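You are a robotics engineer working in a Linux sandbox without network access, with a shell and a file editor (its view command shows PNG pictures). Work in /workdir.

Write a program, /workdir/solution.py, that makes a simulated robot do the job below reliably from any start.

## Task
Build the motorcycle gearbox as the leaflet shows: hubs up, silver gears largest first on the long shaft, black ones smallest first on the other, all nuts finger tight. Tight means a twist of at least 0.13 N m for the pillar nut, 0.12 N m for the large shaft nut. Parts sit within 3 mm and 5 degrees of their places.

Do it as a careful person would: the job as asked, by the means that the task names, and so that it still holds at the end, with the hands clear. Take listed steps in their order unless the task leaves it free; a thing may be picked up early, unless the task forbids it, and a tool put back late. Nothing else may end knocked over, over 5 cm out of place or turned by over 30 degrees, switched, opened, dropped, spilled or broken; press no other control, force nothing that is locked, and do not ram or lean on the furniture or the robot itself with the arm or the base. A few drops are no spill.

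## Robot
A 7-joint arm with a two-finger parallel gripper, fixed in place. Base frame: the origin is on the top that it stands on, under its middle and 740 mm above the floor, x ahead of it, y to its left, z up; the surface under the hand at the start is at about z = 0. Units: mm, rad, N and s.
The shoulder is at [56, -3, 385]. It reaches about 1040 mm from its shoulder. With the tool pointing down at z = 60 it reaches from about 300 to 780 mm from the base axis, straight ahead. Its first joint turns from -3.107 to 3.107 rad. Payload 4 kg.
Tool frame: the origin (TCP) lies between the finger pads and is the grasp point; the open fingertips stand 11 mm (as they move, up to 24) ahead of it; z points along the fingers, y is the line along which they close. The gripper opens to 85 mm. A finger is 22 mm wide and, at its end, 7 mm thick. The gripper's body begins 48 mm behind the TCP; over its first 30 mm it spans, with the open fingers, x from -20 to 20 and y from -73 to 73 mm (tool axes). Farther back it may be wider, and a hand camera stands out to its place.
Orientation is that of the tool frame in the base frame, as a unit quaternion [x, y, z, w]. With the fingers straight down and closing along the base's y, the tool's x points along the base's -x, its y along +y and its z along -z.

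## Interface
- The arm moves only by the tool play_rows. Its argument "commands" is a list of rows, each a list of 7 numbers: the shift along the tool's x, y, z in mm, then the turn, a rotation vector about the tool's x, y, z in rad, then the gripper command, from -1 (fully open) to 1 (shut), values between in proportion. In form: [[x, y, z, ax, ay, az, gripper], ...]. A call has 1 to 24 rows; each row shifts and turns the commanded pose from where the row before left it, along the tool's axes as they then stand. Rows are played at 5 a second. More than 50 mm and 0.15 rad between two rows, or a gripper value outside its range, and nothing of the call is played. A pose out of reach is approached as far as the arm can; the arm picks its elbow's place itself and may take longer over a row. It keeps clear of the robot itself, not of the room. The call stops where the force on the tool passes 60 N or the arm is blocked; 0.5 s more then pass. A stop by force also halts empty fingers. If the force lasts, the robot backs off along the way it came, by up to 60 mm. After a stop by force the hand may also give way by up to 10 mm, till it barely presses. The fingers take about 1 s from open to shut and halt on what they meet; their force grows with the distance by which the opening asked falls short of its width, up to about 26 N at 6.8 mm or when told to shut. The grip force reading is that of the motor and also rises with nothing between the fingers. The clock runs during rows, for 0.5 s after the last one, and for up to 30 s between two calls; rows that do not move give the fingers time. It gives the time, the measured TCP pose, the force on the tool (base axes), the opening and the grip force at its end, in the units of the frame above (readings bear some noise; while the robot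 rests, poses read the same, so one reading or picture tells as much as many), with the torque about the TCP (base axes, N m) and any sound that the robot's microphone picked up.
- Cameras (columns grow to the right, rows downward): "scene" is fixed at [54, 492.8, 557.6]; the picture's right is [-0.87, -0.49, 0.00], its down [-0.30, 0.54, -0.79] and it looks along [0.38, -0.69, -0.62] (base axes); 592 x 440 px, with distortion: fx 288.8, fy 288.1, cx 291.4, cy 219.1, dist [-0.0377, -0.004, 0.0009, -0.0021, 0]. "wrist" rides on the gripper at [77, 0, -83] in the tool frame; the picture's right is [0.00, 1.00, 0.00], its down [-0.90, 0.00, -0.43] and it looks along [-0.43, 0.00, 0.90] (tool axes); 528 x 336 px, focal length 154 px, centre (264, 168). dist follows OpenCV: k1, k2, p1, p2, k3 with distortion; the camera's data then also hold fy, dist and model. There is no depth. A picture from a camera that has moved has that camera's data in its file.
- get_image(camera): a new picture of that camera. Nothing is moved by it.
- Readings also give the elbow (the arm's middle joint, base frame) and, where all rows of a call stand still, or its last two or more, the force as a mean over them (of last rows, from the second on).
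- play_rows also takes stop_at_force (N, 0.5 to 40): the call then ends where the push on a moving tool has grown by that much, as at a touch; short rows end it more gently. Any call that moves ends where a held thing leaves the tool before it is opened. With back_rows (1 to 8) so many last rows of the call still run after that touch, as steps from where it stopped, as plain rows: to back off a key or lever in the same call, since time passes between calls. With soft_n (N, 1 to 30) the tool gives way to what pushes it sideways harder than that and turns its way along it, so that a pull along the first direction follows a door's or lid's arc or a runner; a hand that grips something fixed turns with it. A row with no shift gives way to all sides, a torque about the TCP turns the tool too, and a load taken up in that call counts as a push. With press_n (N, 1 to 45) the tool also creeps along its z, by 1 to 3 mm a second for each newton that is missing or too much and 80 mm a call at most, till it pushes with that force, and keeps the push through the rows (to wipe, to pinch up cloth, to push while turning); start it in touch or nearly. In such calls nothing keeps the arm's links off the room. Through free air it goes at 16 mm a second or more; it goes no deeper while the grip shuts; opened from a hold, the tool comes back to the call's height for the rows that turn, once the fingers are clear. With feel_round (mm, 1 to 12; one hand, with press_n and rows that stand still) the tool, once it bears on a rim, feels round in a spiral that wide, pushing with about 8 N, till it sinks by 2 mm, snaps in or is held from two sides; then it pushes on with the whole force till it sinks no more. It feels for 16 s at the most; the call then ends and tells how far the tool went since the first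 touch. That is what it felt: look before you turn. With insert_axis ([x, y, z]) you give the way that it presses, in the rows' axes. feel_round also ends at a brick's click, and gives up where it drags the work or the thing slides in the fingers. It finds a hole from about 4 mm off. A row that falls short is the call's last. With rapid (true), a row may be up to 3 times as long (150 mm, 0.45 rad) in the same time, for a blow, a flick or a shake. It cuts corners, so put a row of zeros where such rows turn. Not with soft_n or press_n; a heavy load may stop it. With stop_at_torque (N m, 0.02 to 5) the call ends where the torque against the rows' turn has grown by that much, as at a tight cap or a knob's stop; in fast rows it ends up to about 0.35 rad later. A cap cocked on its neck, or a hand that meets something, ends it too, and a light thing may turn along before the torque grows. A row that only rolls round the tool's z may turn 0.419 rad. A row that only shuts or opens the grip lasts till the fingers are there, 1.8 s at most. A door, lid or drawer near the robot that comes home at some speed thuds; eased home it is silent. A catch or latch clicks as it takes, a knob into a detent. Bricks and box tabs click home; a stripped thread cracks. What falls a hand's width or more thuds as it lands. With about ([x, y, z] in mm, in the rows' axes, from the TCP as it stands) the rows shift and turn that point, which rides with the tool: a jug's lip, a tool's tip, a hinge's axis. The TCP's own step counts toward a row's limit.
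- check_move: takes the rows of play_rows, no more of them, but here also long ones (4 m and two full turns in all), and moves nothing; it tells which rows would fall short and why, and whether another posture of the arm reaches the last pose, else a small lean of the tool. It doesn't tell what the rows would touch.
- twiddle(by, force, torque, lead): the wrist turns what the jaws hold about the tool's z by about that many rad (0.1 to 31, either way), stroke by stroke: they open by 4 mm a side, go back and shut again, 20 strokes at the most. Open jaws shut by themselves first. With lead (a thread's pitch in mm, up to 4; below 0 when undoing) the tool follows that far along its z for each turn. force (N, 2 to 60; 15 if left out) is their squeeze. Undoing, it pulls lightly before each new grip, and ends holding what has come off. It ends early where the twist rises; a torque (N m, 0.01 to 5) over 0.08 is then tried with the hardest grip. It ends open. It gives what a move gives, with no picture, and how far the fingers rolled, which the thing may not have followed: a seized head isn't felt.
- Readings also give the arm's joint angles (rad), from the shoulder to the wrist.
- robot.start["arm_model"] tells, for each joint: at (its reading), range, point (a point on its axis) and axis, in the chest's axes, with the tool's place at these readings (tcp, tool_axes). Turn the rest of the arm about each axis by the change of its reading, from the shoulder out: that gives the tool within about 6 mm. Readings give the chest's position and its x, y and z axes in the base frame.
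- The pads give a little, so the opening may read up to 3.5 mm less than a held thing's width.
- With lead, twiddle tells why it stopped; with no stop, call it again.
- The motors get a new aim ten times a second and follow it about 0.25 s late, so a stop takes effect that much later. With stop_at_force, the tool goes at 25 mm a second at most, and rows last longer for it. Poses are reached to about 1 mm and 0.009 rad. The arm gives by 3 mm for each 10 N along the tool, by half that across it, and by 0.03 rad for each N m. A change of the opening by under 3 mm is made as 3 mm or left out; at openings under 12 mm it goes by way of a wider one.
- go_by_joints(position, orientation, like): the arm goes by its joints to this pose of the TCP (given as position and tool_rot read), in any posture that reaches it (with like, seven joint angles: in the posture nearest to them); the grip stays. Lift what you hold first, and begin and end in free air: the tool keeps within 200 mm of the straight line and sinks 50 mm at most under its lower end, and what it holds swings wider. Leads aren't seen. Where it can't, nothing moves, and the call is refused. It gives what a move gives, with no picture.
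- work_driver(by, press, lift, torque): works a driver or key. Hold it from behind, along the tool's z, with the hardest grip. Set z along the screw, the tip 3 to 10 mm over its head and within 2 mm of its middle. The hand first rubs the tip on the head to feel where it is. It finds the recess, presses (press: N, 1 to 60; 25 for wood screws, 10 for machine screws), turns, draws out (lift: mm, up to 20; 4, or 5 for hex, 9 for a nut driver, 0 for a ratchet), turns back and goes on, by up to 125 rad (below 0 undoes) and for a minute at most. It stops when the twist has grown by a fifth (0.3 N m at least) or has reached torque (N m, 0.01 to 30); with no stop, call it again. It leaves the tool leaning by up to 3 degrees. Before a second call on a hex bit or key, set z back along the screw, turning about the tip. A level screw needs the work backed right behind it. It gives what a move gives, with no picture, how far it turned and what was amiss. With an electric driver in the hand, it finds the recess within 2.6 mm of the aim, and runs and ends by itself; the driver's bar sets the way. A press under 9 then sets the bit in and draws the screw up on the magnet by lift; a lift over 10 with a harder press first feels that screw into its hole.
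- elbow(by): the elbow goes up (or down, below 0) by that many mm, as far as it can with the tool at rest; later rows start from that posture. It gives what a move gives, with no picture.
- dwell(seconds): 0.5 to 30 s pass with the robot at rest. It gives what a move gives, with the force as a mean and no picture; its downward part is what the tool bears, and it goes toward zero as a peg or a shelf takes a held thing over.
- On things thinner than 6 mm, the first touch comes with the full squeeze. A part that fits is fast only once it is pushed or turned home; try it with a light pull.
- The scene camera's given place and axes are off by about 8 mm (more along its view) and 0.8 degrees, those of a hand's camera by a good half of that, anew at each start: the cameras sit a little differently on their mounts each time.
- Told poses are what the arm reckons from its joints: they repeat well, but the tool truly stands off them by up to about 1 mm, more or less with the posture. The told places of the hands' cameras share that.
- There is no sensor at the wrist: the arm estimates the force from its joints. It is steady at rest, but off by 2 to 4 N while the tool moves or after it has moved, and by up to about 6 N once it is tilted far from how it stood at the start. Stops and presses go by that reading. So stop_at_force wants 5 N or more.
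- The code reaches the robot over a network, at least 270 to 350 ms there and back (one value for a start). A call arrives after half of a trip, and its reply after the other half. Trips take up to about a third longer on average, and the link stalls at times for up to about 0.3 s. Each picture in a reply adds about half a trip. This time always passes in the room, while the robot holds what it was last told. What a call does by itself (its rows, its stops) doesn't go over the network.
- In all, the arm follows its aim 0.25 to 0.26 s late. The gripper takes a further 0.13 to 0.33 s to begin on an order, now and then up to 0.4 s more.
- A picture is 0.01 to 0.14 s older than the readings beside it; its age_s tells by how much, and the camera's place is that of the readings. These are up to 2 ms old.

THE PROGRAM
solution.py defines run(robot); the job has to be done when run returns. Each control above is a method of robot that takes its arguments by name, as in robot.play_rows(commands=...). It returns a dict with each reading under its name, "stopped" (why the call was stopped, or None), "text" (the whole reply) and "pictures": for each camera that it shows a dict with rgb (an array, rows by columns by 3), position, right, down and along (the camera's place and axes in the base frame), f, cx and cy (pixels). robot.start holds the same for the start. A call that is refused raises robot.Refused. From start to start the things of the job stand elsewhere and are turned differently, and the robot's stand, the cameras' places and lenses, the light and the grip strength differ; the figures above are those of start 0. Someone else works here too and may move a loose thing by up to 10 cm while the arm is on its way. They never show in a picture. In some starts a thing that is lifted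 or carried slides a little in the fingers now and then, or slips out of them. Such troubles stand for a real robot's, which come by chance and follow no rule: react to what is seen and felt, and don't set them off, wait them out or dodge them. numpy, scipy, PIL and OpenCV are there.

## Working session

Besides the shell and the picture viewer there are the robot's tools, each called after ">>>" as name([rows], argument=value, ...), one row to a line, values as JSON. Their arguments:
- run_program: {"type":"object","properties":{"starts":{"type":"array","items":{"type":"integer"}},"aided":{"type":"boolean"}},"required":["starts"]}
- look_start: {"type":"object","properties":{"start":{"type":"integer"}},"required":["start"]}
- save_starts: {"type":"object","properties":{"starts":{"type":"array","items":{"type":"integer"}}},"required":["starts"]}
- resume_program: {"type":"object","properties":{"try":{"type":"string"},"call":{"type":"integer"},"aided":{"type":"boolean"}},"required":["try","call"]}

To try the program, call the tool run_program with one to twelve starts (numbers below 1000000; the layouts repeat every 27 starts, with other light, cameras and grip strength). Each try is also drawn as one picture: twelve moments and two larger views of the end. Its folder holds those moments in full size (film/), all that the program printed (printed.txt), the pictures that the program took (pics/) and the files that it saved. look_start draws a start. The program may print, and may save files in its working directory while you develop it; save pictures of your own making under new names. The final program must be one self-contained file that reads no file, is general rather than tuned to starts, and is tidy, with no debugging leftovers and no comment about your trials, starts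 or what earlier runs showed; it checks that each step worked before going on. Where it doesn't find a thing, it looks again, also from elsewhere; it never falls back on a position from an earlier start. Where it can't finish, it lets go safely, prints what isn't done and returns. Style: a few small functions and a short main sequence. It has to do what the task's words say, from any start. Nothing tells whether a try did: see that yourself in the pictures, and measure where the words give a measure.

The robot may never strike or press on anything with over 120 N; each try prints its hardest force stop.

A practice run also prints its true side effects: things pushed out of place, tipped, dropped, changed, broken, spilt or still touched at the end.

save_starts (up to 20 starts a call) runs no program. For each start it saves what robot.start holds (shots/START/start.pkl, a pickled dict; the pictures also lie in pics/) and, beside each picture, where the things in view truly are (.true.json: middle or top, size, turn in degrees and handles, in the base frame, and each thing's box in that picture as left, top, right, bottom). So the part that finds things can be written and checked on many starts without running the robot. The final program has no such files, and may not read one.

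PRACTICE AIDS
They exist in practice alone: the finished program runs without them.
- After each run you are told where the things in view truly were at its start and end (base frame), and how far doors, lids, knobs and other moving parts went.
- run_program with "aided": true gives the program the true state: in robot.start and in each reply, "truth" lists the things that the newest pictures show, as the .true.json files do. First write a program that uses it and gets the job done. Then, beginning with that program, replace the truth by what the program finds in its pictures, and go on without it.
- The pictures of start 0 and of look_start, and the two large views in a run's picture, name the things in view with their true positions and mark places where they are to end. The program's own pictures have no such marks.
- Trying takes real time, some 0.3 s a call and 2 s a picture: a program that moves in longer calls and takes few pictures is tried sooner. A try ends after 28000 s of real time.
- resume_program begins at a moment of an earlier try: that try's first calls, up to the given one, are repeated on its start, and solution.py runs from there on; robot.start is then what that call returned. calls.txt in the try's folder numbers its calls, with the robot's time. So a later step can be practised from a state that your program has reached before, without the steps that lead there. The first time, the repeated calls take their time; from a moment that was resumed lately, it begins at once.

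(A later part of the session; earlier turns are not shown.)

View /workdir/tmp/m0.png

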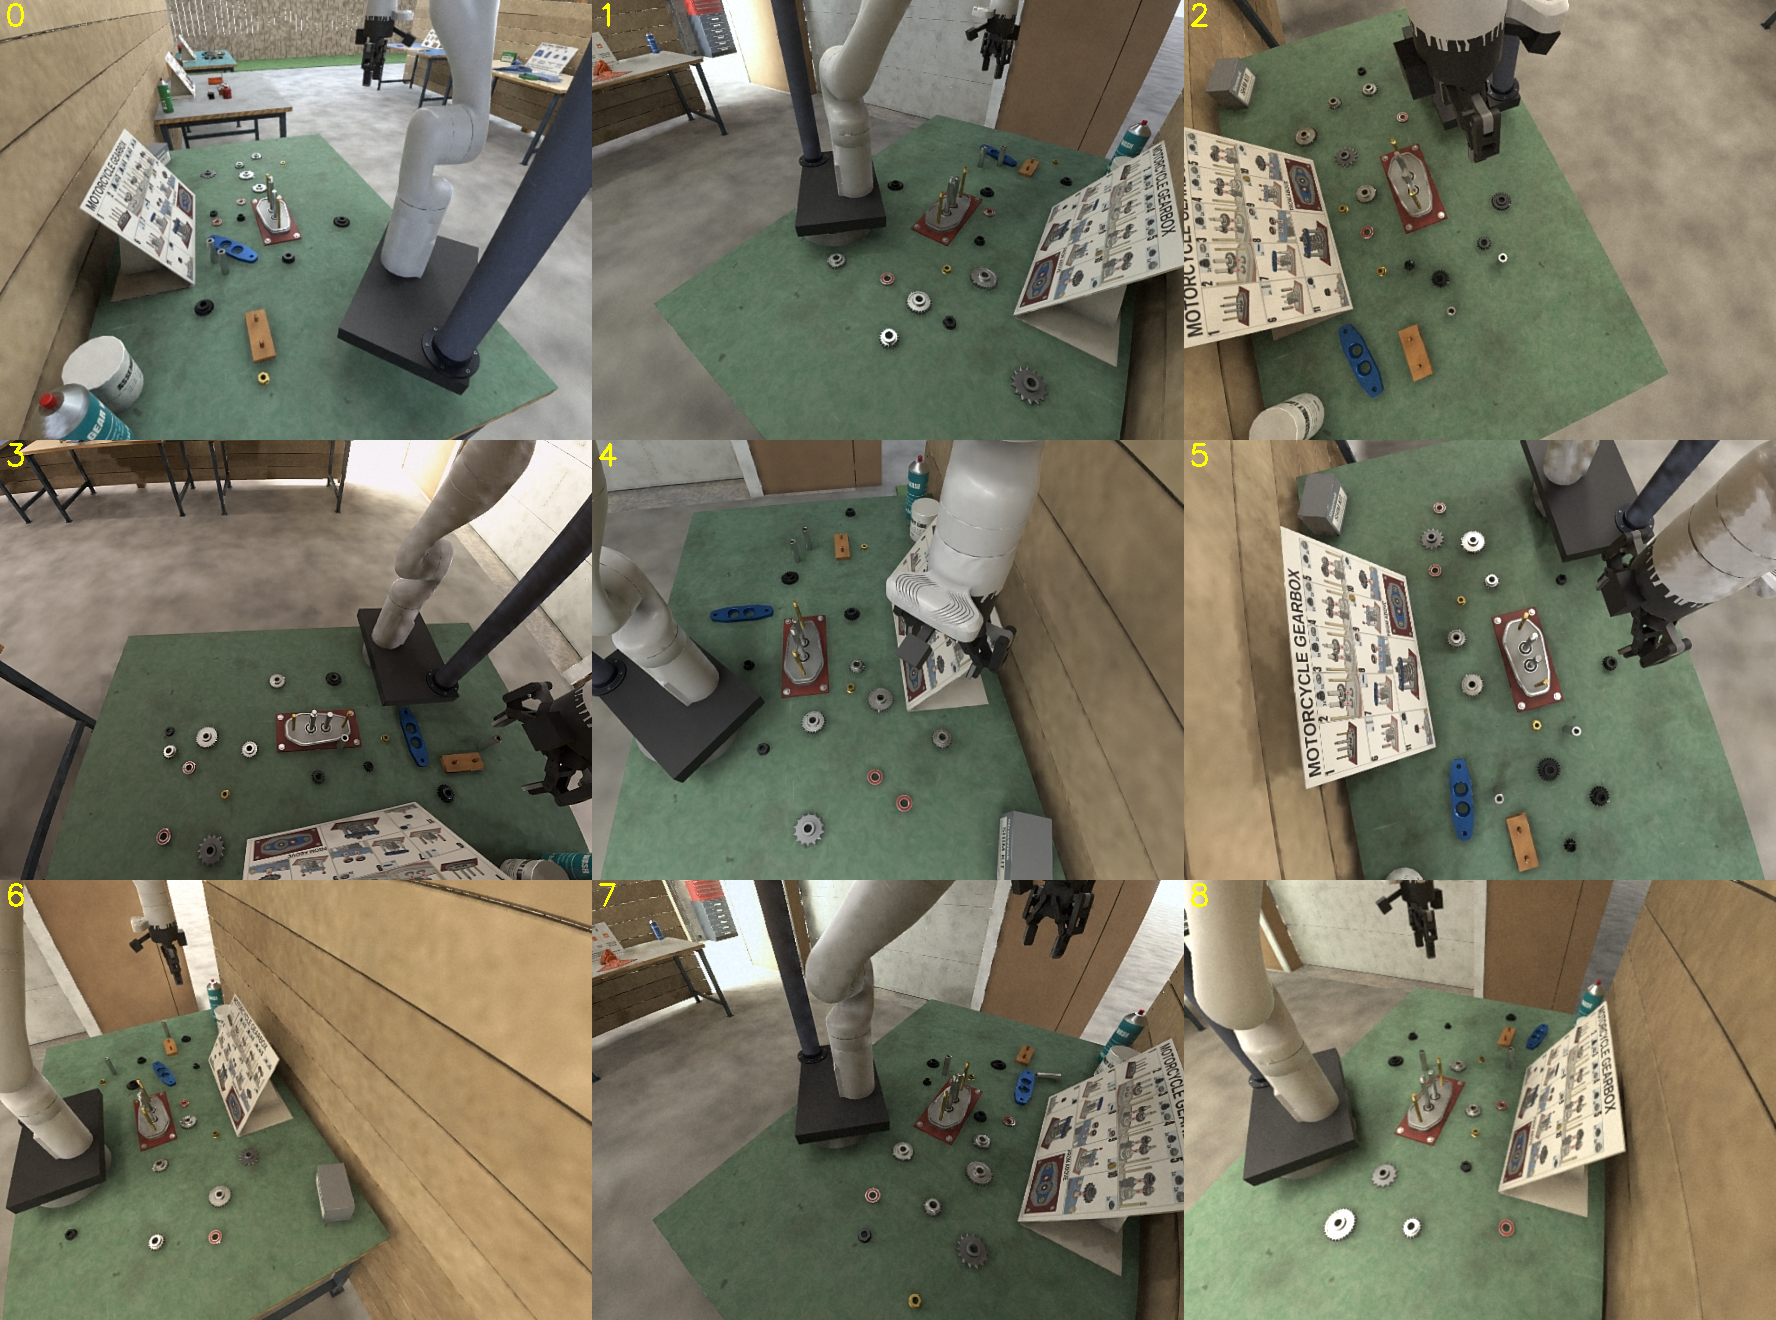

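View /workdir/tmp/m9.png

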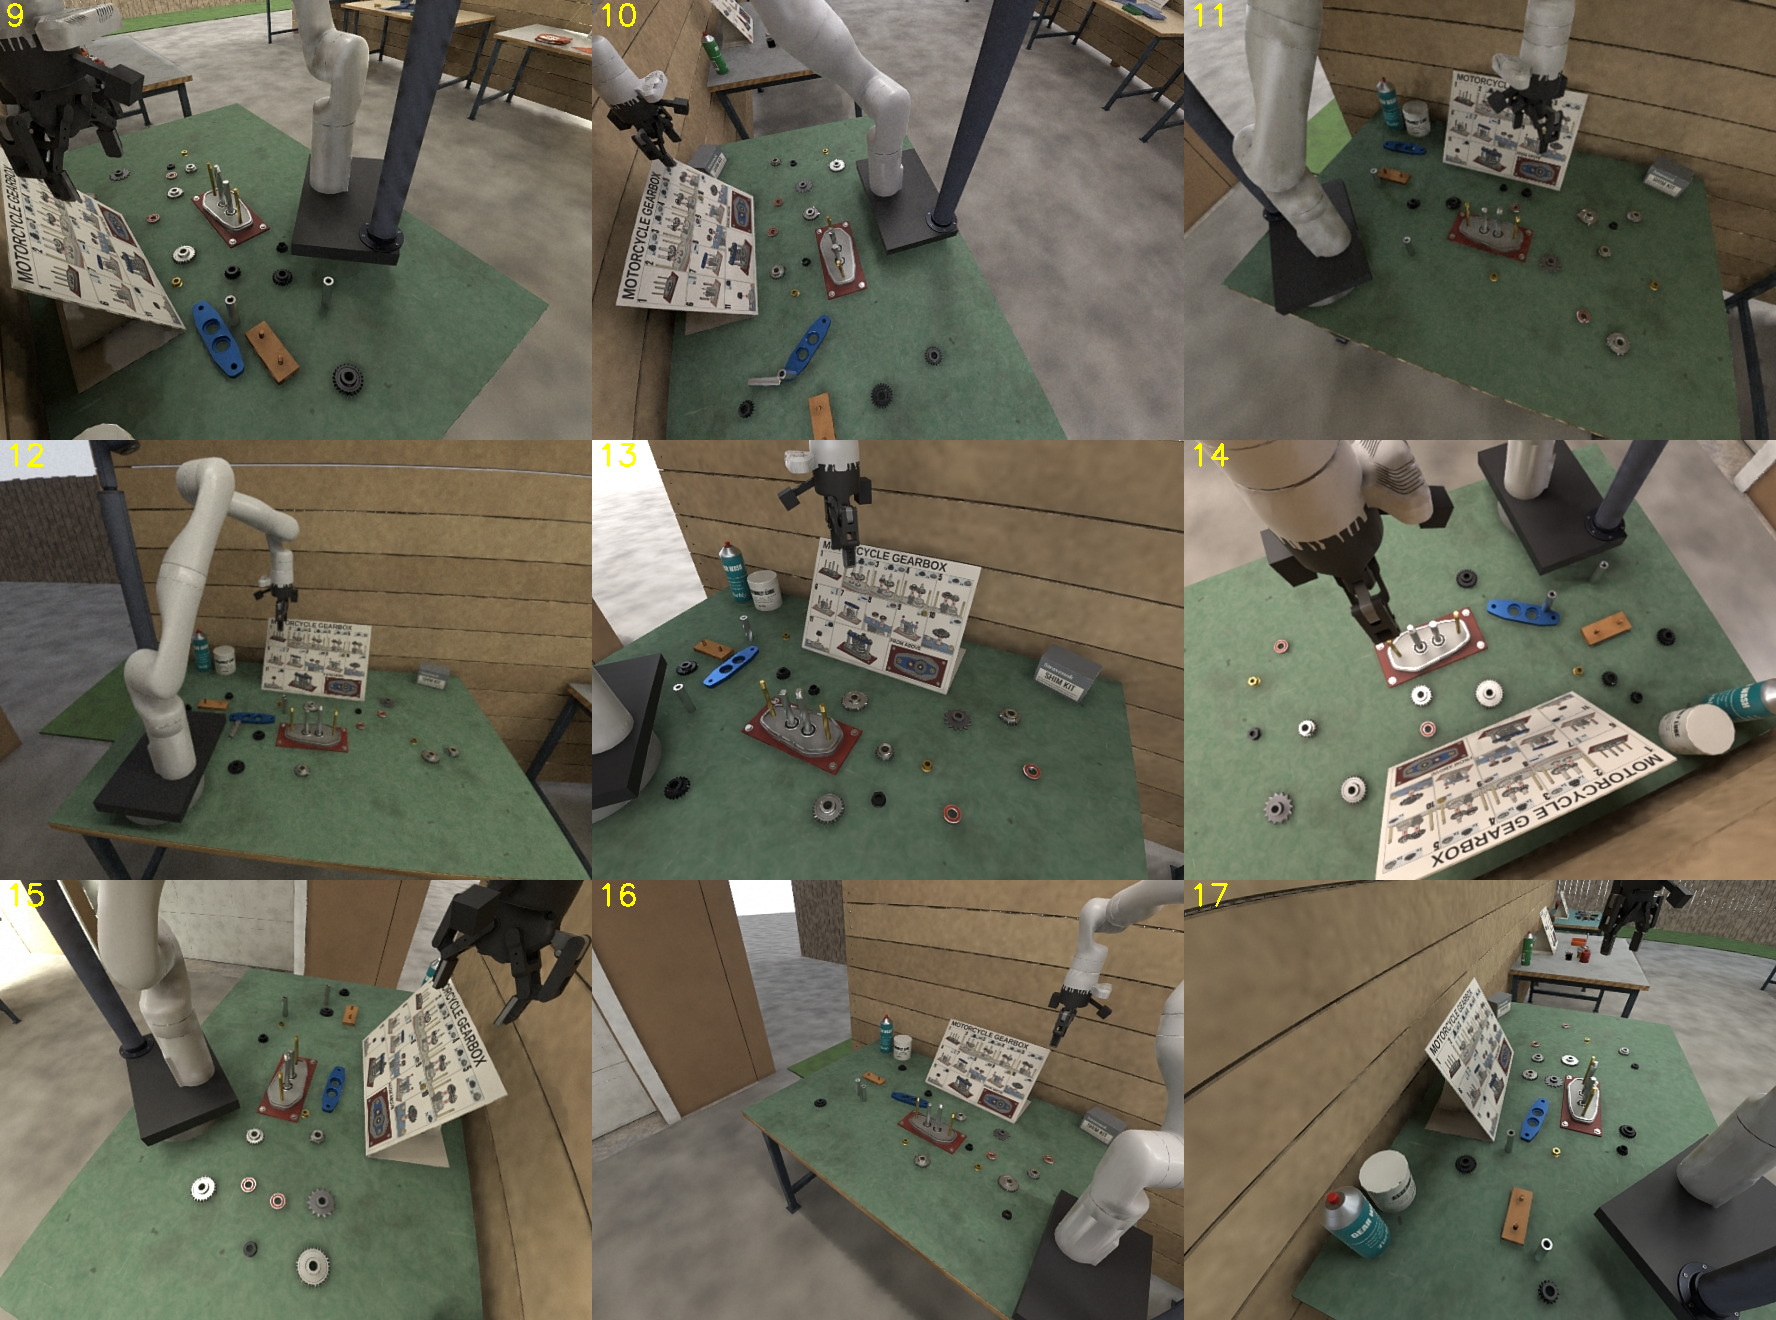

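View /workdir/tmp/m18.png

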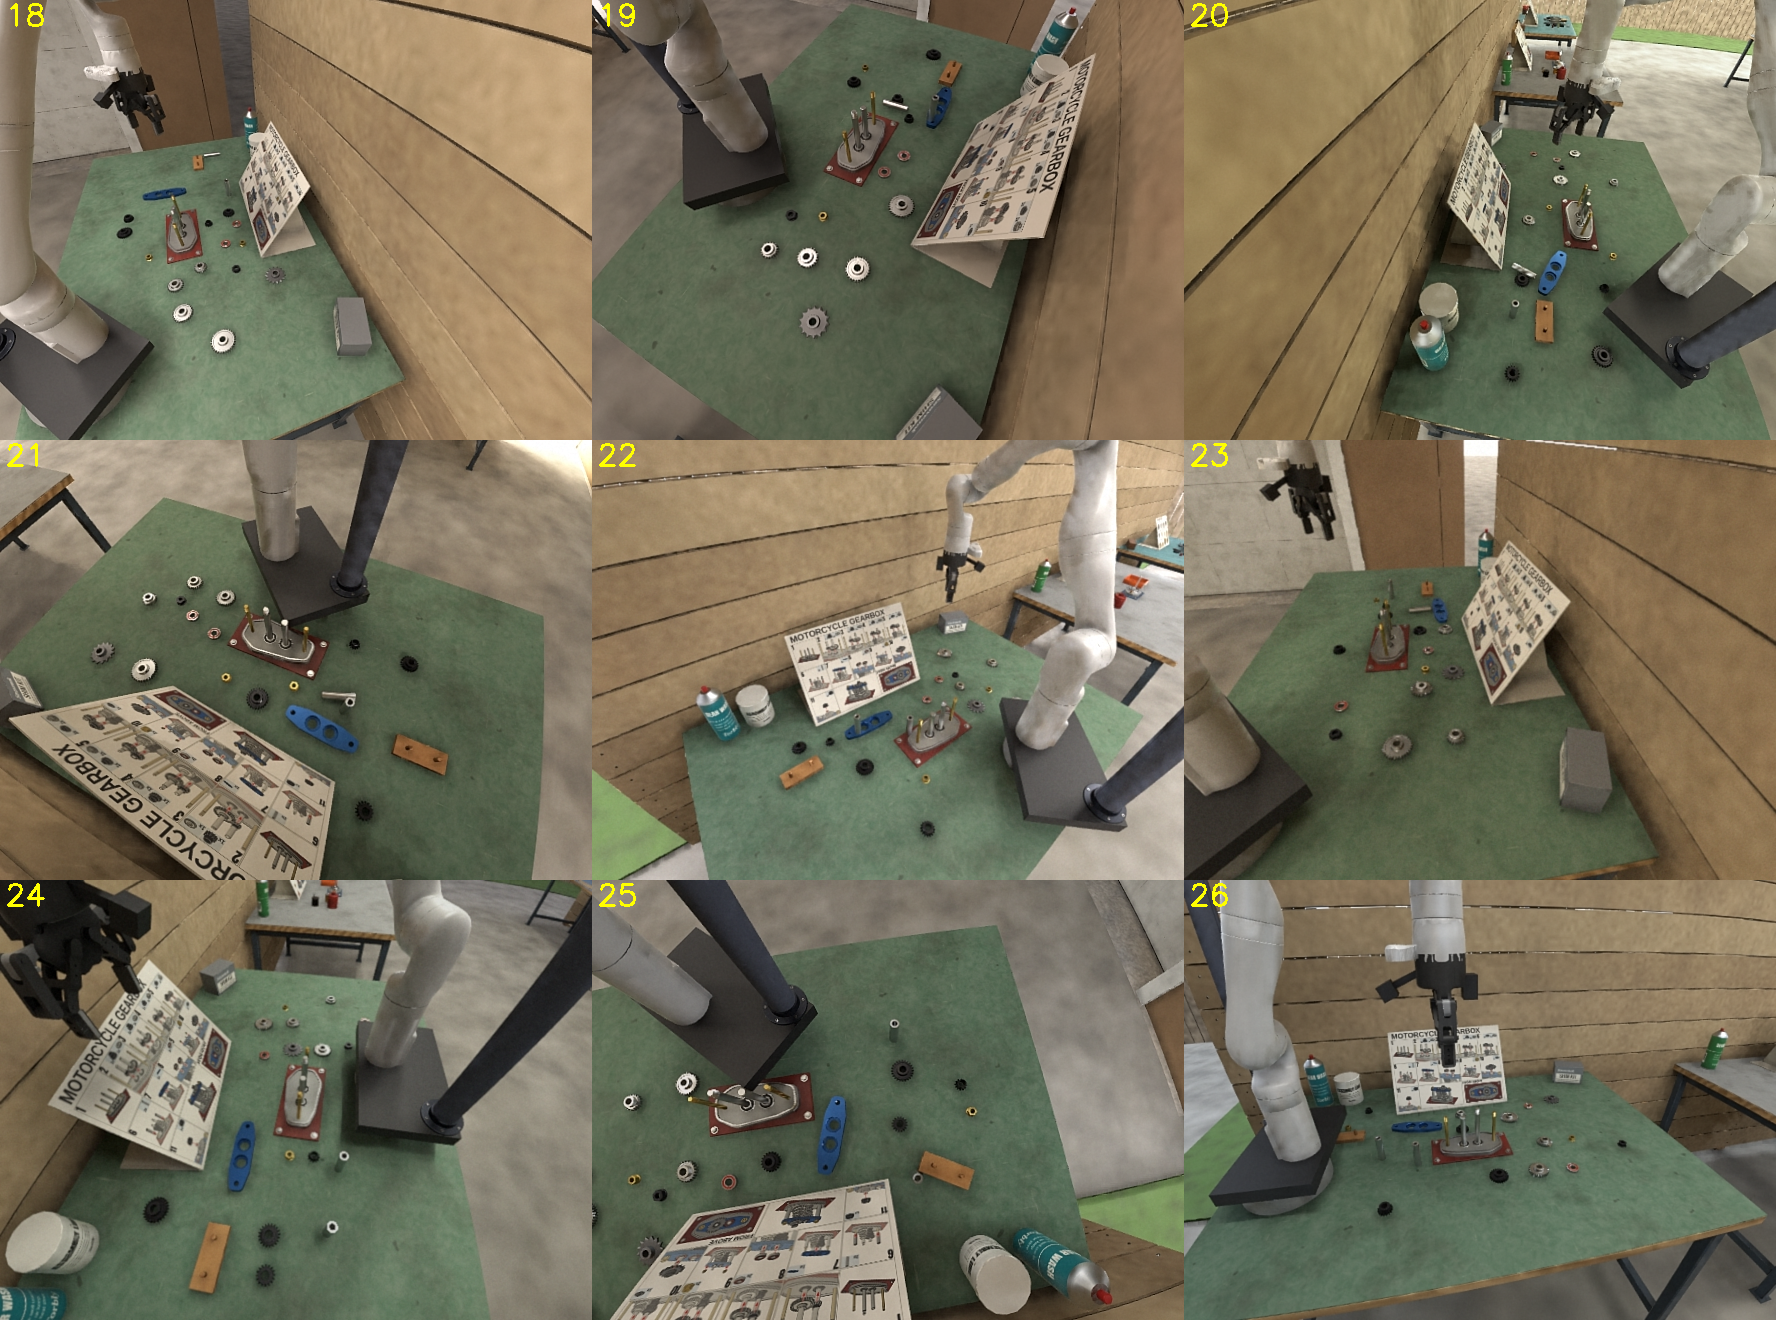

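```bash
cd /workdir; cat > tmp/tab.py <<'E'
import json, numpy as np
allr={}
for s in range(30):
    th={}
    for c in ('scene','wrist'):
        for t in json.load(open(f'shots/{s}/pics/000_{c}.true.json'))['things']:
            th[(t['name'],tuple(t['centre']))]=t
    allr[s]=th
    print(s,len(th),' '.join(f"{t['name'].replace(' ','_')}@{t['centre']}t{t['tilt']}" for t in th.values() if t['tilt']!=0 or t['foot_top_z'][0]!=0))
    r=[np.hypot(*k[1][:2]) for k in th]
    print('    r',int(min(r)),int(max(r)),'x',min(k[1][0] for k in th),max(k[1][0] for k in th),'y',min(k[1][1] for k in th),max(k[1][1] for k in th))
names=set(k[0] for th in allr.values() for k in th)
print(names)
keys=set(kk for th in allr.values() for t in th.values() for kk in t)
print(keys)
for s in (0,27,1,28):
    print(s); 
    for k,t in sorted(allr[s].items()): print('  ',k,t['yaw'],t['size'])
E
python3 tmp/tab.py
```

```text
0 16 
    r 324 883 x 217.0 844.0 y -445.0 320.0
1 16 
    r 164 816 x -6.0 797.0 y -498.0 258.0
2 16 
    r 225 817 x 50.0 489.0 y -47.0 655.0
3 16 pillar_sleeve@[244.0, 301.0, 44.0]t0
    r 244 842 x -166.0 709.0 y 84.0 518.0
4 16 
    r 171 817 x -2.0 790.0 y -478.0 210.0
5 16 
    r 308 863 x 63.0 475.0 y -40.0 820.0
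6 16 
    r 261 693 x 95.0 486.0 y -360.0 583.0
7 16 pillar_sleeve@[682.0, 29.0, 9.0]t90
    r 214 682 x 59.0 682.0 y -446.0 173.0
8 16 
    r 233 805 x 41.0 784.0 y -403.0 311.0
9 16 
    r 210 740 x -5.0 739.0 y -242.0 422.0
10 16 pillar_sleeve@[421.0, 421.0, 50.0]t0 pillar_sleeve@[485.0, 417.0, 10.0]t90
    r 287 705 x 84.0 534.0 y -314.0 524.0
11 16 
    r 239 928 x 216.0 895.0 y -512.0 378.0
12 16 pillar_sleeve@[134.0, 247.0, 9.0]t90
    r 204 880 x -75.0 851.0 y 93.0 473.0
13 16 
    r 174 844 x 137.0 830.0 y -300.0 349.0
14 16 pillar_sleeve@[124.0, 273.0, 50.0]t0
    r 249 923 x -107.0 806.0 y 118.0 537.0
15 16 
    r 220 763 x -20.0 718.0 y -477.0 260.0
16 16 
    r 283 1015 x 168.0 987.0 y -486.0 -44.0
17 16 
    r 210 830 x 65.0 771.0 y -377.0 366.0
18 16 pillar_sleeve@[925.0, 335.0, 9.0]t90
    r 249 983 x 217.0 925.0 y -266.0 336.0
19 16 pillar_sleeve@[527.0, -17.0, 50.0]t0 pillar_sleeve@[454.0, 71.0, 10.0]t90
    r 248 715 x 31.0 666.0 y -426.0 273.0
20 16 pillar_sleeve@[348.0, 263.0, 10.0]t90
    r 201 829 x 53.0 817.0 y -368.0 472.0
21 16 pillar_sleeve@[61.0, 391.0, 10.0]t90
    r 229 628 x -138.0 568.0 y -62.0 619.0
22 16 pillar_sleeve@[552.0, 1.0, 50.0]t0 pillar_sleeve@[397.0, -23.0, 44.0]t0
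    r 245 718 x 83.0 714.0 y -458.0 241.0
23 16 pillar_sleeve@[742.0, 260.0, 10.0]t90
    r 298 864 x 290.0 789.0 y -202.0 451.0
24 16 
    r 181 663 x 131.0 510.0 y -362.0 499.0
25 16 
    r 211 616 x -161.0 577.0 y -38.0 604.0
26 16 
    r 243 906 x 108.0 861.0 y -142.0 326.0
27 16 
    r 324 883 x 217.0 844.0 y -445.0 320.0
28 16 
    r 164 816 x -6.0 797.0 y -498.0 258.0
29 16 
    r 225 817 x 50.0 489.0 y -47.0 655.0
{'small black gear', 'smallest black gear', 'pillar sleeve', 'smallest silver gear', 'red shaft bearing', 'largest silver gear', 'large shaft nut', 'front sprocket', 'small silver gear', 'bearing bridge', 'large black gear', 'pillar nut', 'largest black gear', 'large silver gear'}
{'tilt', 'yaw', 'foot_top_z', 'name', 'box', 'size', 'centre'}
0
   ('bearing bridge', (487.0, 73.0, 6.0)) 178.0 [168.0, 45.0, 12.0]
   ('front sprocket', (844.0, -225.0, 8.0)) 110.0 [63.0, 62.0, 16.0]
   ('large black gear', (419.0, 256.0, 9.0)) -178.0 [44.0, 44.0, 18.0]
   ('large shaft nut', (642.0, -30.0, 6.0)) 30.0 [27.0, 27.0, 11.0]
   ('large silver gear', (598.0, -228.0, 9.0)) 105.0 [56.0, 55.0, 18.0]
   ('largest black gear', (265.0, -187.0, 9.0)) -143.0 [52.0, 52.0, 18.0]
   ('largest silver gear', (700.0, -286.0, 9.0)) 57.0 [64.0, 63.0, 18.0]
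   ('pillar nut', (217.0, 320.0, 6.0)) 98.0 [21.0, 21.0, 11.0]
   ('pillar sleeve', (448.0, 147.0, 38.0)) -106.0 [19.0, 19.0, 76.0]
   ('pillar sleeve', (498.0, 130.0, 38.0)) -178.0 [19.0, 19.0, 76.0]
   ('red shaft bearing', (602.0, 2.0, 5.0)) -146.0 [32.0, 32.0, 9.0]
   ('red shaft bearing', (605.0, -126.0, 5.0)) 41.0 [32.0, 32.0, 9.0]
   ('small black gear', (330.0, 30.0, 9.0)) -36.0 [36.0, 36.0, 18.0]
   ('small silver gear', (763.0, -445.0, 9.0)) 126.0 [48.0, 47.0, 18.0]
   ('smallest black gear', (549.0, -51.0, 9.0)) 83.0 [28.0, 28.0, 18.0]
   ('smallest silver gear', (774.0, -338.0, 9.0)) -135.0 [40.0, 39.0, 18.0]
27
   ('bearing bridge', (487.0, 72.0, 6.0)) 178.0 [168.0, 45.0, 12.0]
   ('front sprocket', (844.0, -225.0, 8.0)) 110.0 [63.0, 62.0, 16.0]
   ('large black gear', (419.0, 256.0, 9.0)) -178.0 [44.0, 44.0, 18.0]
   ('large silver gear', (598.0, -228.0, 9.0)) 105.0 [56.0, 55.0, 18.0]
   ('largest black gear', (265.0, -187.0, 9.0)) -143.0 [52.0, 52.0, 18.0]
   ('largest silver gear', (699.0, -286.0, 9.0)) 57.0 [64.0, 63.0, 18.0]
   ('pillar nut', (217.0, 320.0, 6.0)) 98.0 [21.0, 21.0, 11.0]
   ('pillar nut', (628.0, -443.0, 6.0)) 143.0 [21.0, 21.0, 11.0]
   ('pillar sleeve', (448.0, 147.0, 38.0)) -106.0 [19.0, 19.0, 76.0]
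   ('pillar sleeve', (498.0, 130.0, 38.0)) -178.0 [19.0, 19.0, 76.0]
   ('red shaft bearing', (602.0, 1.0, 5.0)) -146.0 [32.0, 32.0, 9.0]
   ('red shaft bearing', (605.0, -126.0, 5.0)) 41.0 [32.0, 32.0, 9.0]
   ('small black gear', (330.0, 30.0, 9.0)) -36.0 [36.0, 36.0, 18.0]
   ('small silver gear', (763.0, -445.0, 9.0)) 126.0 [48.0, 47.0, 18.0]
   ('smallest black gear', (549.0, -52.0, 9.0)) 83.0 [28.0, 28.0, 18.0]
   ('smallest silver gear', (774.0, -338.0, 9.0)) -135.0 [40.0, 39.0, 18.0]
1
   ('bearing bridge', (608.0, 258.0, 6.0)) -69.0 [168.0, 45.0, 12.0]
   ('front sprocket', (313.0, -498.0, 8.0)) 40.0 [63.0, 62.0, 16.0]
   ('large black gear', (469.0, 40.0, 9.0)) 115.0 [44.0, 44.0, 18.0]
   ('large silver gear', (163.0, -307.0, 9.0)) 89.0 [56.0, 55.0, 18.0]
   ('largest black gear', (191.0, 126.0, 9.0)) 127.0 [52.0, 52.0, 18.0]
   ('largest silver gear', (324.0, -270.0, 9.0)) -103.0 [64.0, 63.0, 18.0]
   ('pillar nut', (248.0, -232.0, 6.0)) 104.0 [21.0, 21.0, 11.0]
   ('pillar nut', (797.0, 176.0, 6.0)) -102.0 [21.0, 21.0, 11.0]
   ('pillar sleeve', (514.0, 200.0, 38.0)) 147.0 [19.0, 19.0, 76.0]
   ('pillar sleeve', (584.0, 194.0, 38.0)) 64.0 [19.0, 19.0, 76.0]
   ('red shaft bearing', (106.0, -237.0, 5.0)) -74.0 [32.0, 32.0, 9.0]
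   ('red shaft bearing', (434.0, -52.0, 5.0)) -91.0 [32.0, 32.0, 9.0]
   ('small black gear', (755.0, 52.0, 9.0)) -89.0 [36.0, 36.0, 18.0]
   ('small silver gear', (-6.0, -164.0, 9.0)) -69.0 [48.0, 47.0, 18.0]
   ('smallest black gear', (360.0, -159.0, 9.0)) 23.0 [28.0, 28.0, 18.0]
   ('smallest silver gear', (88.0, -376.0, 9.0)) -122.0 [40.0, 39.0, 18.0]
28
   ('bearing bridge', (608.0, 258.0, 6.0)) -69.0 [168.0, 45.0, 12.0]
   ('front sprocket', (313.0, -498.0, 8.0)) 40.0 [63.0, 62.0, 16.0]
   ('large black gear', (469.0, 40.0, 9.0)) 115.0 [44.0, 44.0, 18.0]
   ('large silver gear', (163.0, -307.0, 9.0)) 89.0 [56.0, 55.0, 18.0]
   ('largest black gear', (191.0, 126.0, 9.0)) 127.0 [52.0, 52.0, 18.0]
   ('largest silver gear', (324.0, -270.0, 9.0)) -103.0 [64.0, 63.0, 18.0]
   ('pillar nut', (248.0, -232.0, 6.0)) 104.0 [21.0, 21.0, 11.0]
   ('pillar nut', (797.0, 176.0, 6.0)) -102.0 [21.0, 21.0, 11.0]
   ('pillar sleeve', (514.0, 200.0, 38.0)) 147.0 [19.0, 19.0, 76.0]
   ('pillar sleeve', (584.0, 194.0, 38.0)) 64.0 [19.0, 19.0, 76.0]
   ('red shaft bearing', (106.0, -237.0, 5.0)) -74.0 [32.0, 32.0, 9.0]
   ('red shaft bearing', (434.0, -52.0, 5.0)) -91.0 [32.0, 32.0, 9.0]
   ('small black gear', (755.0, 52.0, 9.0)) -89.0 [36.0, 36.0, 18.0]
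   ('small silver gear', (-6.0, -164.0, 9.0)) -69.0 [48.0, 47.0, 18.0]
   ('smallest black gear', (360.0, -159.0, 9.0)) 23.0 [28.0, 28.0, 18.0]
   ('smallest silver gear', (88.0, -376.0, 9.0)) -122.0 [40.0, 39.0, 18.0]
```

```bash
cd /workdir; cat > tmp/geo.py <<'E'
import numpy as np, cv2, pickle, json
def ray(p,u,v):
    K=np.array([[p['f'],0,p['cx']],[0,p.get('fy',p['f']),p['cy']],[0,0,1]],float)
    x,y=cv2.undistortPoints(np.array([[[u,v]]],float),K,np.array(p.get('dist',[0,0,0,0,0]),float))[0,0]
    return x*np.array(p['right'])+y*np.array(p['down'])+np.array(p['along'])
def hit(p,u,v,z=0):
    r=ray(p,u,v); o=np.array(p['position']); return o+r*(z-o[2])/r[2]
E
python3 - <<'E'
import sys; sys.path.insert(0,'/workdir/tmp')
from geo import *
d=pickle.load(open('/workdir/shots/13/start.pkl','rb'))
p=d['pictures']['scene']
im=p['rgb'][:,:,::-1]
cv2.imwrite('/workdir/tmp/a.png',cv2.resize(im[60:360,100:500],None,fx=4,fy=4,interpolation=cv2.INTER_CUBIC))
print(hit(p,211,208),hit(p,355,253), hit(p,205,290,20))
E
```

```text
[423.00789589 236.92296907   0.        ] [721.5488361  -52.98043375   0.        ] [368.49782939 -57.65213174  20.        ]
```

View /workdir/tmp/a.png

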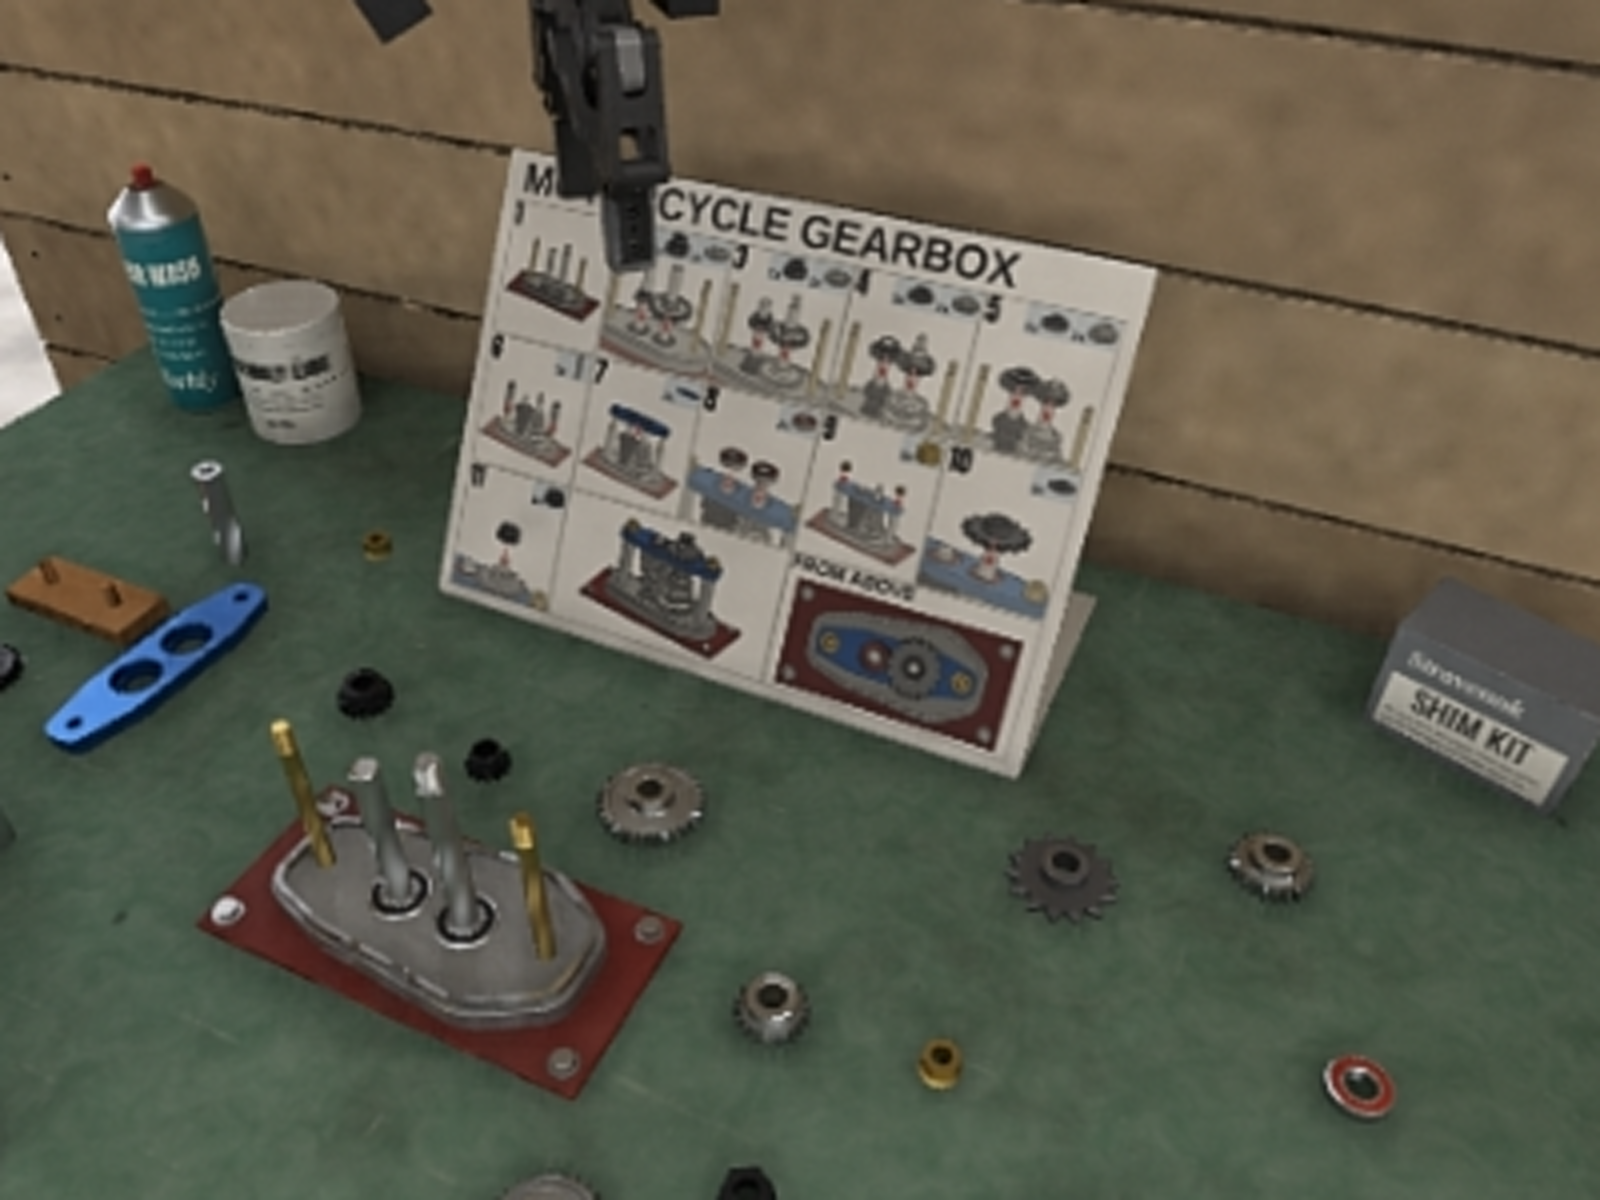

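```bash
cd /workdir; cat > tmp/lib0.py <<'E'
import numpy as np, cv2, pickle, time
from scipy.spatial.transform import Rotation as Rot
CAM=np.array([77.,0,-83])
class Arm:
    def __init__(s,robot):
        s.r=robot; s.last=robot.start; s.g=-1.0; s.n=0
        s.p=np.array(s.last['position'],float); s.R=Rot.from_quat(s.last['tool_rot']).as_matrix()
    def upd(s,o):
        s.last=o; s.p=np.array(o['position'],float); s.R=Rot.from_quat(o['tool_rot']).as_matrix(); return o
    def rows(s,p,R,step=45,turn=0.14,p0=None,R0=None):
        p0=s.p if p0 is None else p0; R0=s.R if R0 is None else R0
        rv=Rot.from_matrix(R0.T@R).as_rotvec(); d=np.array(p)-p0
        n=max(1,int(np.ceil(max(np.linalg.norm(d)/step,np.linalg.norm(rv)/turn))))
        out=[]
        for i in range(n):
            Ri=R0@Rot.from_rotvec(rv*i/n).as_matrix()
            out.append([*map(float,Ri.T@d/n),*map(float,rv/n),s.g])
        return out
    def go(s,p,R,step=45,turn=0.14,**k):
        rows=s.rows(p,R,step,turn)
        for i in range(0,len(rows),24):
            o=s.upd(s.r.play_rows(commands=rows[i:i+24],**k))
            if o['stopped']: break
        return o
    def snap(s,name,cam='wrist'):
        o=s.r.get_image(camera=cam)
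        pickle.dump(o,open(f'{name}.pkl','wb'))
        return o
def down(yaw):
    x=np.array([np.cos(yaw),np.sin(yaw),0]); z=np.array([0,0,-1.]); return np.c_[x,np.cross(z,x),z]
def roty(a): return Rot.from_rotvec([0,a,0]).as_matrix()
E
cat tmp/lib0.py > solution.py; cat >> solution.py <<'E'
def run(robot):
    a=Arm(robot)
    print(robot.start.keys(), [m for m in dir(robot) if not m.startswith('_')])
    e=np.array([298.5,-289.9,0]); e/=np.linalg.norm(e)
    n=np.array([e[1],-e[0],0])  # toward robot
    mid=np.array([572,92,0.])
    tilt=np.radians(30)
    up=-n*np.sin(tilt)+np.array([0,0,np.cos(tilt)]); nn=n*np.cos(tilt)+np.array([0,0,np.sin(tilt)])
    # camera looks along -nn, picture's up = up
    def pose(c):
        along=-nn; dn=-up; right=np.cross(dn,along)
        C=np.c_[right,dn,along]; Ct=np.c_[[0,1,0],[-0.9025,0,-0.4308],[-0.4308,0,0.9025]]
        R=C@Ct.T
        U,_,V=np.linalg.svd(R); R=U@V
        return c-R@CAM,R
    t=time.time()
    o=a.go([420,-20,380],down(np.pi)); print(o['text'],o.keys(),time.time()-t)
    o=a.go([420,-20,380],down(np.pi/2)); print(o['text'])
    o=a.go([420,-20,380],down(np.pi/4)); print(o['text'])
    k=0
    for u,v,d in [(0,200,300),(-120,200,190),(0,200,190),(120,200,190),(120,130,190),(0,130,190),(-120,130,190)]:
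        p,R=pose(mid+e*u+up*v+nn*d)
        print(p)
        o=a.go(p,R); print(o['text'])
        t=time.time(); a.snap(f'l{k}'); k+=1; print(time.time()-t)
E
```

```text
(no output)
```

>>> run_program(starts=[13], aided=true)

```text
start 13: the program ran to its end; ended at 24 s after 17 calls; force stops 0; side effects: none; picture: runs/004_start13/film.png
truly, at the start (base frame, mm): largest silver gear middle [519.0, 8.0, 9.0], turned -163.0 degrees; smallest black gear middle [436.0, 72.0, 9.0], turned -43.0 degrees; large silver gear middle [407.0, -217.0, 9.0], turned 116.0 degrees; small black gear middle [374.0, 157.0, 9.0], turned -81.0 degrees; small silver gear middle [830.0, -156.0, 9.0], turned 11.0 degrees; large black gear middle [151.0, -88.0, 9.0], turned 21.0 degrees; smallest silver gear middle [537.0, -145.0, 9.0], turned -78.0 degrees; largest black gear middle [137.0, 267.0, 9.0], turned -98.0 degrees; pillar sleeve middle [159.0, 112.0, 38.0], turned -58.0 degrees; red shaft bearing middle [787.0, -284.0, 5.0], turned 1.0 degrees; pillar sleeve middle [301.0, 349.0, 38.0], turned 30.0 degrees; red shaft bearing middle [604.0, -300.0, 5.0], turned -159.0 degrees; bearing bridge middle [253.0, 234.0, 6.0], turned 42.0 degrees; front sprocket middle [718.0, -120.0, 8.0], turned -79.0 degrees; pillar nut middle [401.0, 320.0, 6.0], turned -84.0 degrees; pillar nut middle [604.0, -201.0, 6.0], turned 71.0 degrees
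truly, at the end (base frame, mm): largest silver gear middle [519.0, 8.0, 9.0], turned -163.0 degrees; smallest black gear middle [436.0, 72.0, 9.0], turned -43.0 degrees; large silver gear middle [407.0, -217.0, 9.0], turned 116.0 degrees; small black gear middle [374.0, 157.0, 9.0], turned -81.0 degrees; small silver gear middle [830.0, -156.0, 9.0], turned 11.0 degrees; large black gear middle [151.0, -88.0, 9.0], turned 21.0 degrees; smallest silver gear middle [537.0, -145.0, 9.0], turned -78.0 degrees; largest black gear middle [137.0, 267.0, 9.0], turned -98.0 degrees; pillar sleeve middle [159.0, 112.0, 38.0], turned -58.0 degrees; red shaft bearing middle [787.0, -284.0, 5.0], turned 1.0 degrees; pillar sleeve middle [301.0, 349.0, 38.0], turned 30.0 degrees; red shaft bearing middle [604.0, -300.0, 5.0], turned -159.0 degrees; bearing bridge middle [253.0, 234.0, 6.0], turned 42.0 degrees; front sprocket middle [718.0, -120.0, 8.0], turned -79.0 degrees; pillar nut middle [401.0, 320.0, 6.0], turned -84.0 degrees; pillar nut middle [604.0, -201.0, 6.0], turned 71.0 degrees
w a turn about the tool's z of: [6.283, -2.443]
chest position: [0.1, -0.1, 385.0]
chest axes: [[1.0, 0.0, 0.0], [0.0, 1.0, 0.0], [0.0, 0.0, 1.0]]
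1.1297094821929932
[666.57149562  17.1357822  184.95316093]
clock: 17.4
position: [666.8, 16.1, 185.9]
tool_rot: [0.673, 0.287, 0.628, -0.265]
force: [-3.0, -1.9, 3.7]
moment: [-0.27, 0.12, -0.29]
gripper_width: 85.1
grip_force: 0.0
joint angles: [-1.208, 1.911, -1.347, 1.73, 0.021, 0.227, 1.951]
elbow: [192.0, -376.0, 250.1]
joints allow a turn about the tool's z of: [6.109, -2.094]
chest position: [0.1, -0.1, 385.0]
chest axes: [[1.0, 0.0, 0.0], [0.0, 1.0, 0.0], [0.0, 0.0, 1.0]]
0.9837815761566162
[642.18708796  -7.97199872 124.33138266]
clock: 19.9
position: [642.2, -8.1, 123.7]
tool_rot: [0.679, 0.284, 0.624, -0.262]
force: [-2.3, -1.9, 3.0]
moment: [0.02, 0.1, -0.19]
gripper_width: 85.1
grip_force: 0.2
joint angles: [-1.3, 2.011, -1.279, 1.679, 0.086, 0.318, 2.007]
elbow: [153.1, -372.0, 211.1]
joints allow a turn about the tool's z of: [6.109, -1.571]
chest position: [0.1, -0.1, 385.0]
chest axes: [[1.0, 0.0, 0.0], [0.0, 1.0, 0.0], [0.0, 0.0, 1.0]]
1.0529165267944336
[556.10326766  75.63168471 124.33138266]
clock: 21.9
position: [601.8, 28.4, 124.7]
tool_rot: [0.681, 0.279, 0.627, -0.254]
force: [-2.8, -2.5, 3.0]
moment: [-0.01, -0.06, -0.12]
gripper_width: 85.1
grip_force: 0.1
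joint angles: [-1.363, 2.058, -1.223, 1.864, 0.131, 0.155, 2.033]
elbow: [127.9, -367.9, 192.8]
joints allow a turn about the tool's z of: [6.283, -1.745]
the wrist leant on something, up to 32 N
chest position: [0.1, -0.1, 385.0]
chest axes: [[1.0, 0.0, 0.0], [0.0, 1.0, 0.0], [0.0, 0.0, 1.0]]
stops so far: 1
stopped in row 3: the arm was blocked (hand on something outside); the commanded pose is now the measured one
1.1379261016845703
[470.01944736 159.23536814 124.33138266]
clock: 23.7
position: [599.9, 27.3, 125.7]
tool_rot: [0.683, 0.291, 0.621, -0.252]
force: [-2.0, -1.7, 1.2]
moment: [-0.01, -0.19, -0.17]
gripper_width: 85.1
grip_force: 0.1
joint angles: [-1.356, 2.026, -1.218, 1.866, 0.134, 0.162, 2.019]
elbow: [131.0, -373.9, 205.1]
joints allow a turn about the tool's z of: [6.283, -1.92]
the wrist leant on something, up to 77 N
chest position: [-0.0, 0.0, 385.0]
chest axes: [[1.0, 0.0001, 0.0], [-0.0001, 1.0, 0.0], [0.0, 0.0, 1.0]]
hardest press of base, trunk or arm so far: 67 N
stops so far: 2
stopped in row 2: the arm was blocked (hand on something outside); the commanded pose is now the measured one
1.5688953399658203
```

```bash
cd /workdir; ls runs/004_start13 runs/004_start13/*/; head -60 runs/004_start13/printed.txt; cat runs/004_start13/calls.txt
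```

```text
runs/004_start13:
calls.txt
film
film.png
l0.pkl
l1.pkl
l2.pkl
l3.pkl
l4.pkl
l5.pkl
l6.pkl
pics
printed.txt
solution.py

runs/004_start13/film/:
00_0s.png
01_0s.png
02_7s.png
03_7s.png
04_13s.png
05_13s.png
06_18s.png
07_18s.png
08_24s.png
09_24s.png
10_24s.png
11_24s.png

runs/004_start13/pics/:
000_scene.json
000_scene.png
000_wrist.json
000_wrist.png
006_wrist.json
006_wrist.png
009_wrist.json
009_wrist.png
011_wrist.json
011_wrist.png
013_wrist.json
013_wrist.png
016_wrist.json
016_wrist.png
018_wrist.json
018_wrist.png
021_wrist.json
021_wrist.png
dict_keys(['stopped', 'text', 'clock', 'position', 'tool_rot', 'force', 'moment', 'gripper_width', 'grip_force', 'joint angles', 'elbow', 'chest position', 'chest axes', 'truth', 'pictures', 'arm_model']) ['Refused', 'start']
clock: 1.6
position: [419.8, -20.0, 380.3]
tool_rot: [-0.001, 1.0, 0.001, 0.003]
force: [1.7, 0.1, -0.3]
moment: [-0.04, 0.41, 0.04]
gripper_width: 85.1
grip_force: 0.0
joint angles: [-0.97, 0.377, -1.227, 1.751, 0.37, 1.272, 2.798]
elbow: [136.0, -129.0, 778.0]
joints allow a turn about the tool's z of: [6.283, -1.047]
chest position: [0.1, -0.1, 385.0]
chest axes: [[1.0, 0.0, 0.0], [0.0, 1.0, 0.0], [0.0, 0.0, 1.0]] dict_keys(['stopped', 'text', 'clock', 'position', 'tool_rot', 'force', 'moment', 'gripper_width', 'grip_force', 'joint angles', 'elbow', "joints allow a turn about the tool's z of", 'chest position', 'chest axes', 'truth', 'pictures']) 1.2754309177398682
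clock: 4.9
position: [419.7, -20.0, 380.4]
tool_rot: [0.707, 0.707, -0.003, -0.003]
force: [1.7, 2.3, 0.9]
moment: [-0.33, 0.34, -0.06]
gripper_width: 85.1
grip_force: 0.1
joint angles: [-0.709, 0.246, -0.805, 1.745, 0.187, 1.237, 1.426]
elbow: [130.1, -68.9, 794.0]
joints allow a turn about the tool's z of: [4.712, -2.618]
chest position: [0.1, -0.1, 385.0]
chest axes: [[1.0, 0.0, 0.0], [0.0, 1.0, 0.0], [0.0, 0.0, 1.0]]
clock: 7.0
position: [420.2, -20.1, 379.8]
tool_rot: [0.925, 0.38, 0.001, 0.001]
force: [0.0, -2.4, 1.4]
moment: [0.21, 0.14, 0.09]
gripper_width: 85.1
grip_force: 0.0
joint angles: [-0.592, 0.209, -0.642, 1.759, 0.134, 1.213, 0.693]
elbow: [126.0, -52.0, 797.0]
joints allow a turn about the tool's z of: [3.84, -3.491]
chest position: [0.1, -0.1, 385.0]
chest axes: [[1.0, 0.0, 0.0], [0.0, 1.0, 0.0], [0.0, 0.0, 1.0]]
[514.11833777  32.401255   239.95316093]
clock: 10.2
position: [513.9, 32.6, 239.9]
tool_rot: [0.675, 0.287, 0.626, -0.265]
force: [-2.6, -3.1, 3.5]
moment: [-0.13, 0.04, -0.01]
gripper_width: 85.1
grip_force: 0.1
joint angles: [-1.51, 1.824, -1.248, 2.234, -0.106, 0.023, 2.077]
elbow: [74.9, -409.0, 286.1]
joints allow a turn about the tool's z of: [6.283, -2.618]
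chest position: [0.1, -0.1, 385.0]
chest axes: [[1.0, 0.0, 0.0], [0.0, 1.0, 0.0], [0.0, 0.0, 1.0]]
1.184546947479248
[494.40385503 184.34314906 184.95316093]
clock: 12.6
position: [493.5, 185.1, 185.0]
tool_rot: [0.677, 0.286, 0.624, -0.265]
force: [-4.1, -2.7, 3.5]
moment: [-0.02, -0.17, -0.34]
gripper_width: 85.1
grip_force: 0.1
joint angles: [-1.211, 2.203, -1.155, 2.381, 0.15, -0.511, 2.161]
1 1.6 s play_rows
2 4.9 s play_rows
3 7.0 s play_rows
4 10.2 s play_rows
5 10.6 s get_image
6 12.6 s play_rows
7 12.9 s get_image
8 15.3 s play_rows
9 15.7 s get_image
10 17.4 s play_rows
11 17.7 s get_image
12 19.9 s play_rows
13 20.3 s get_image
14 21.9 s play_rows
15 22.3 s get_image
16 23.7 s play_rows
17 24.1 s get_image
```

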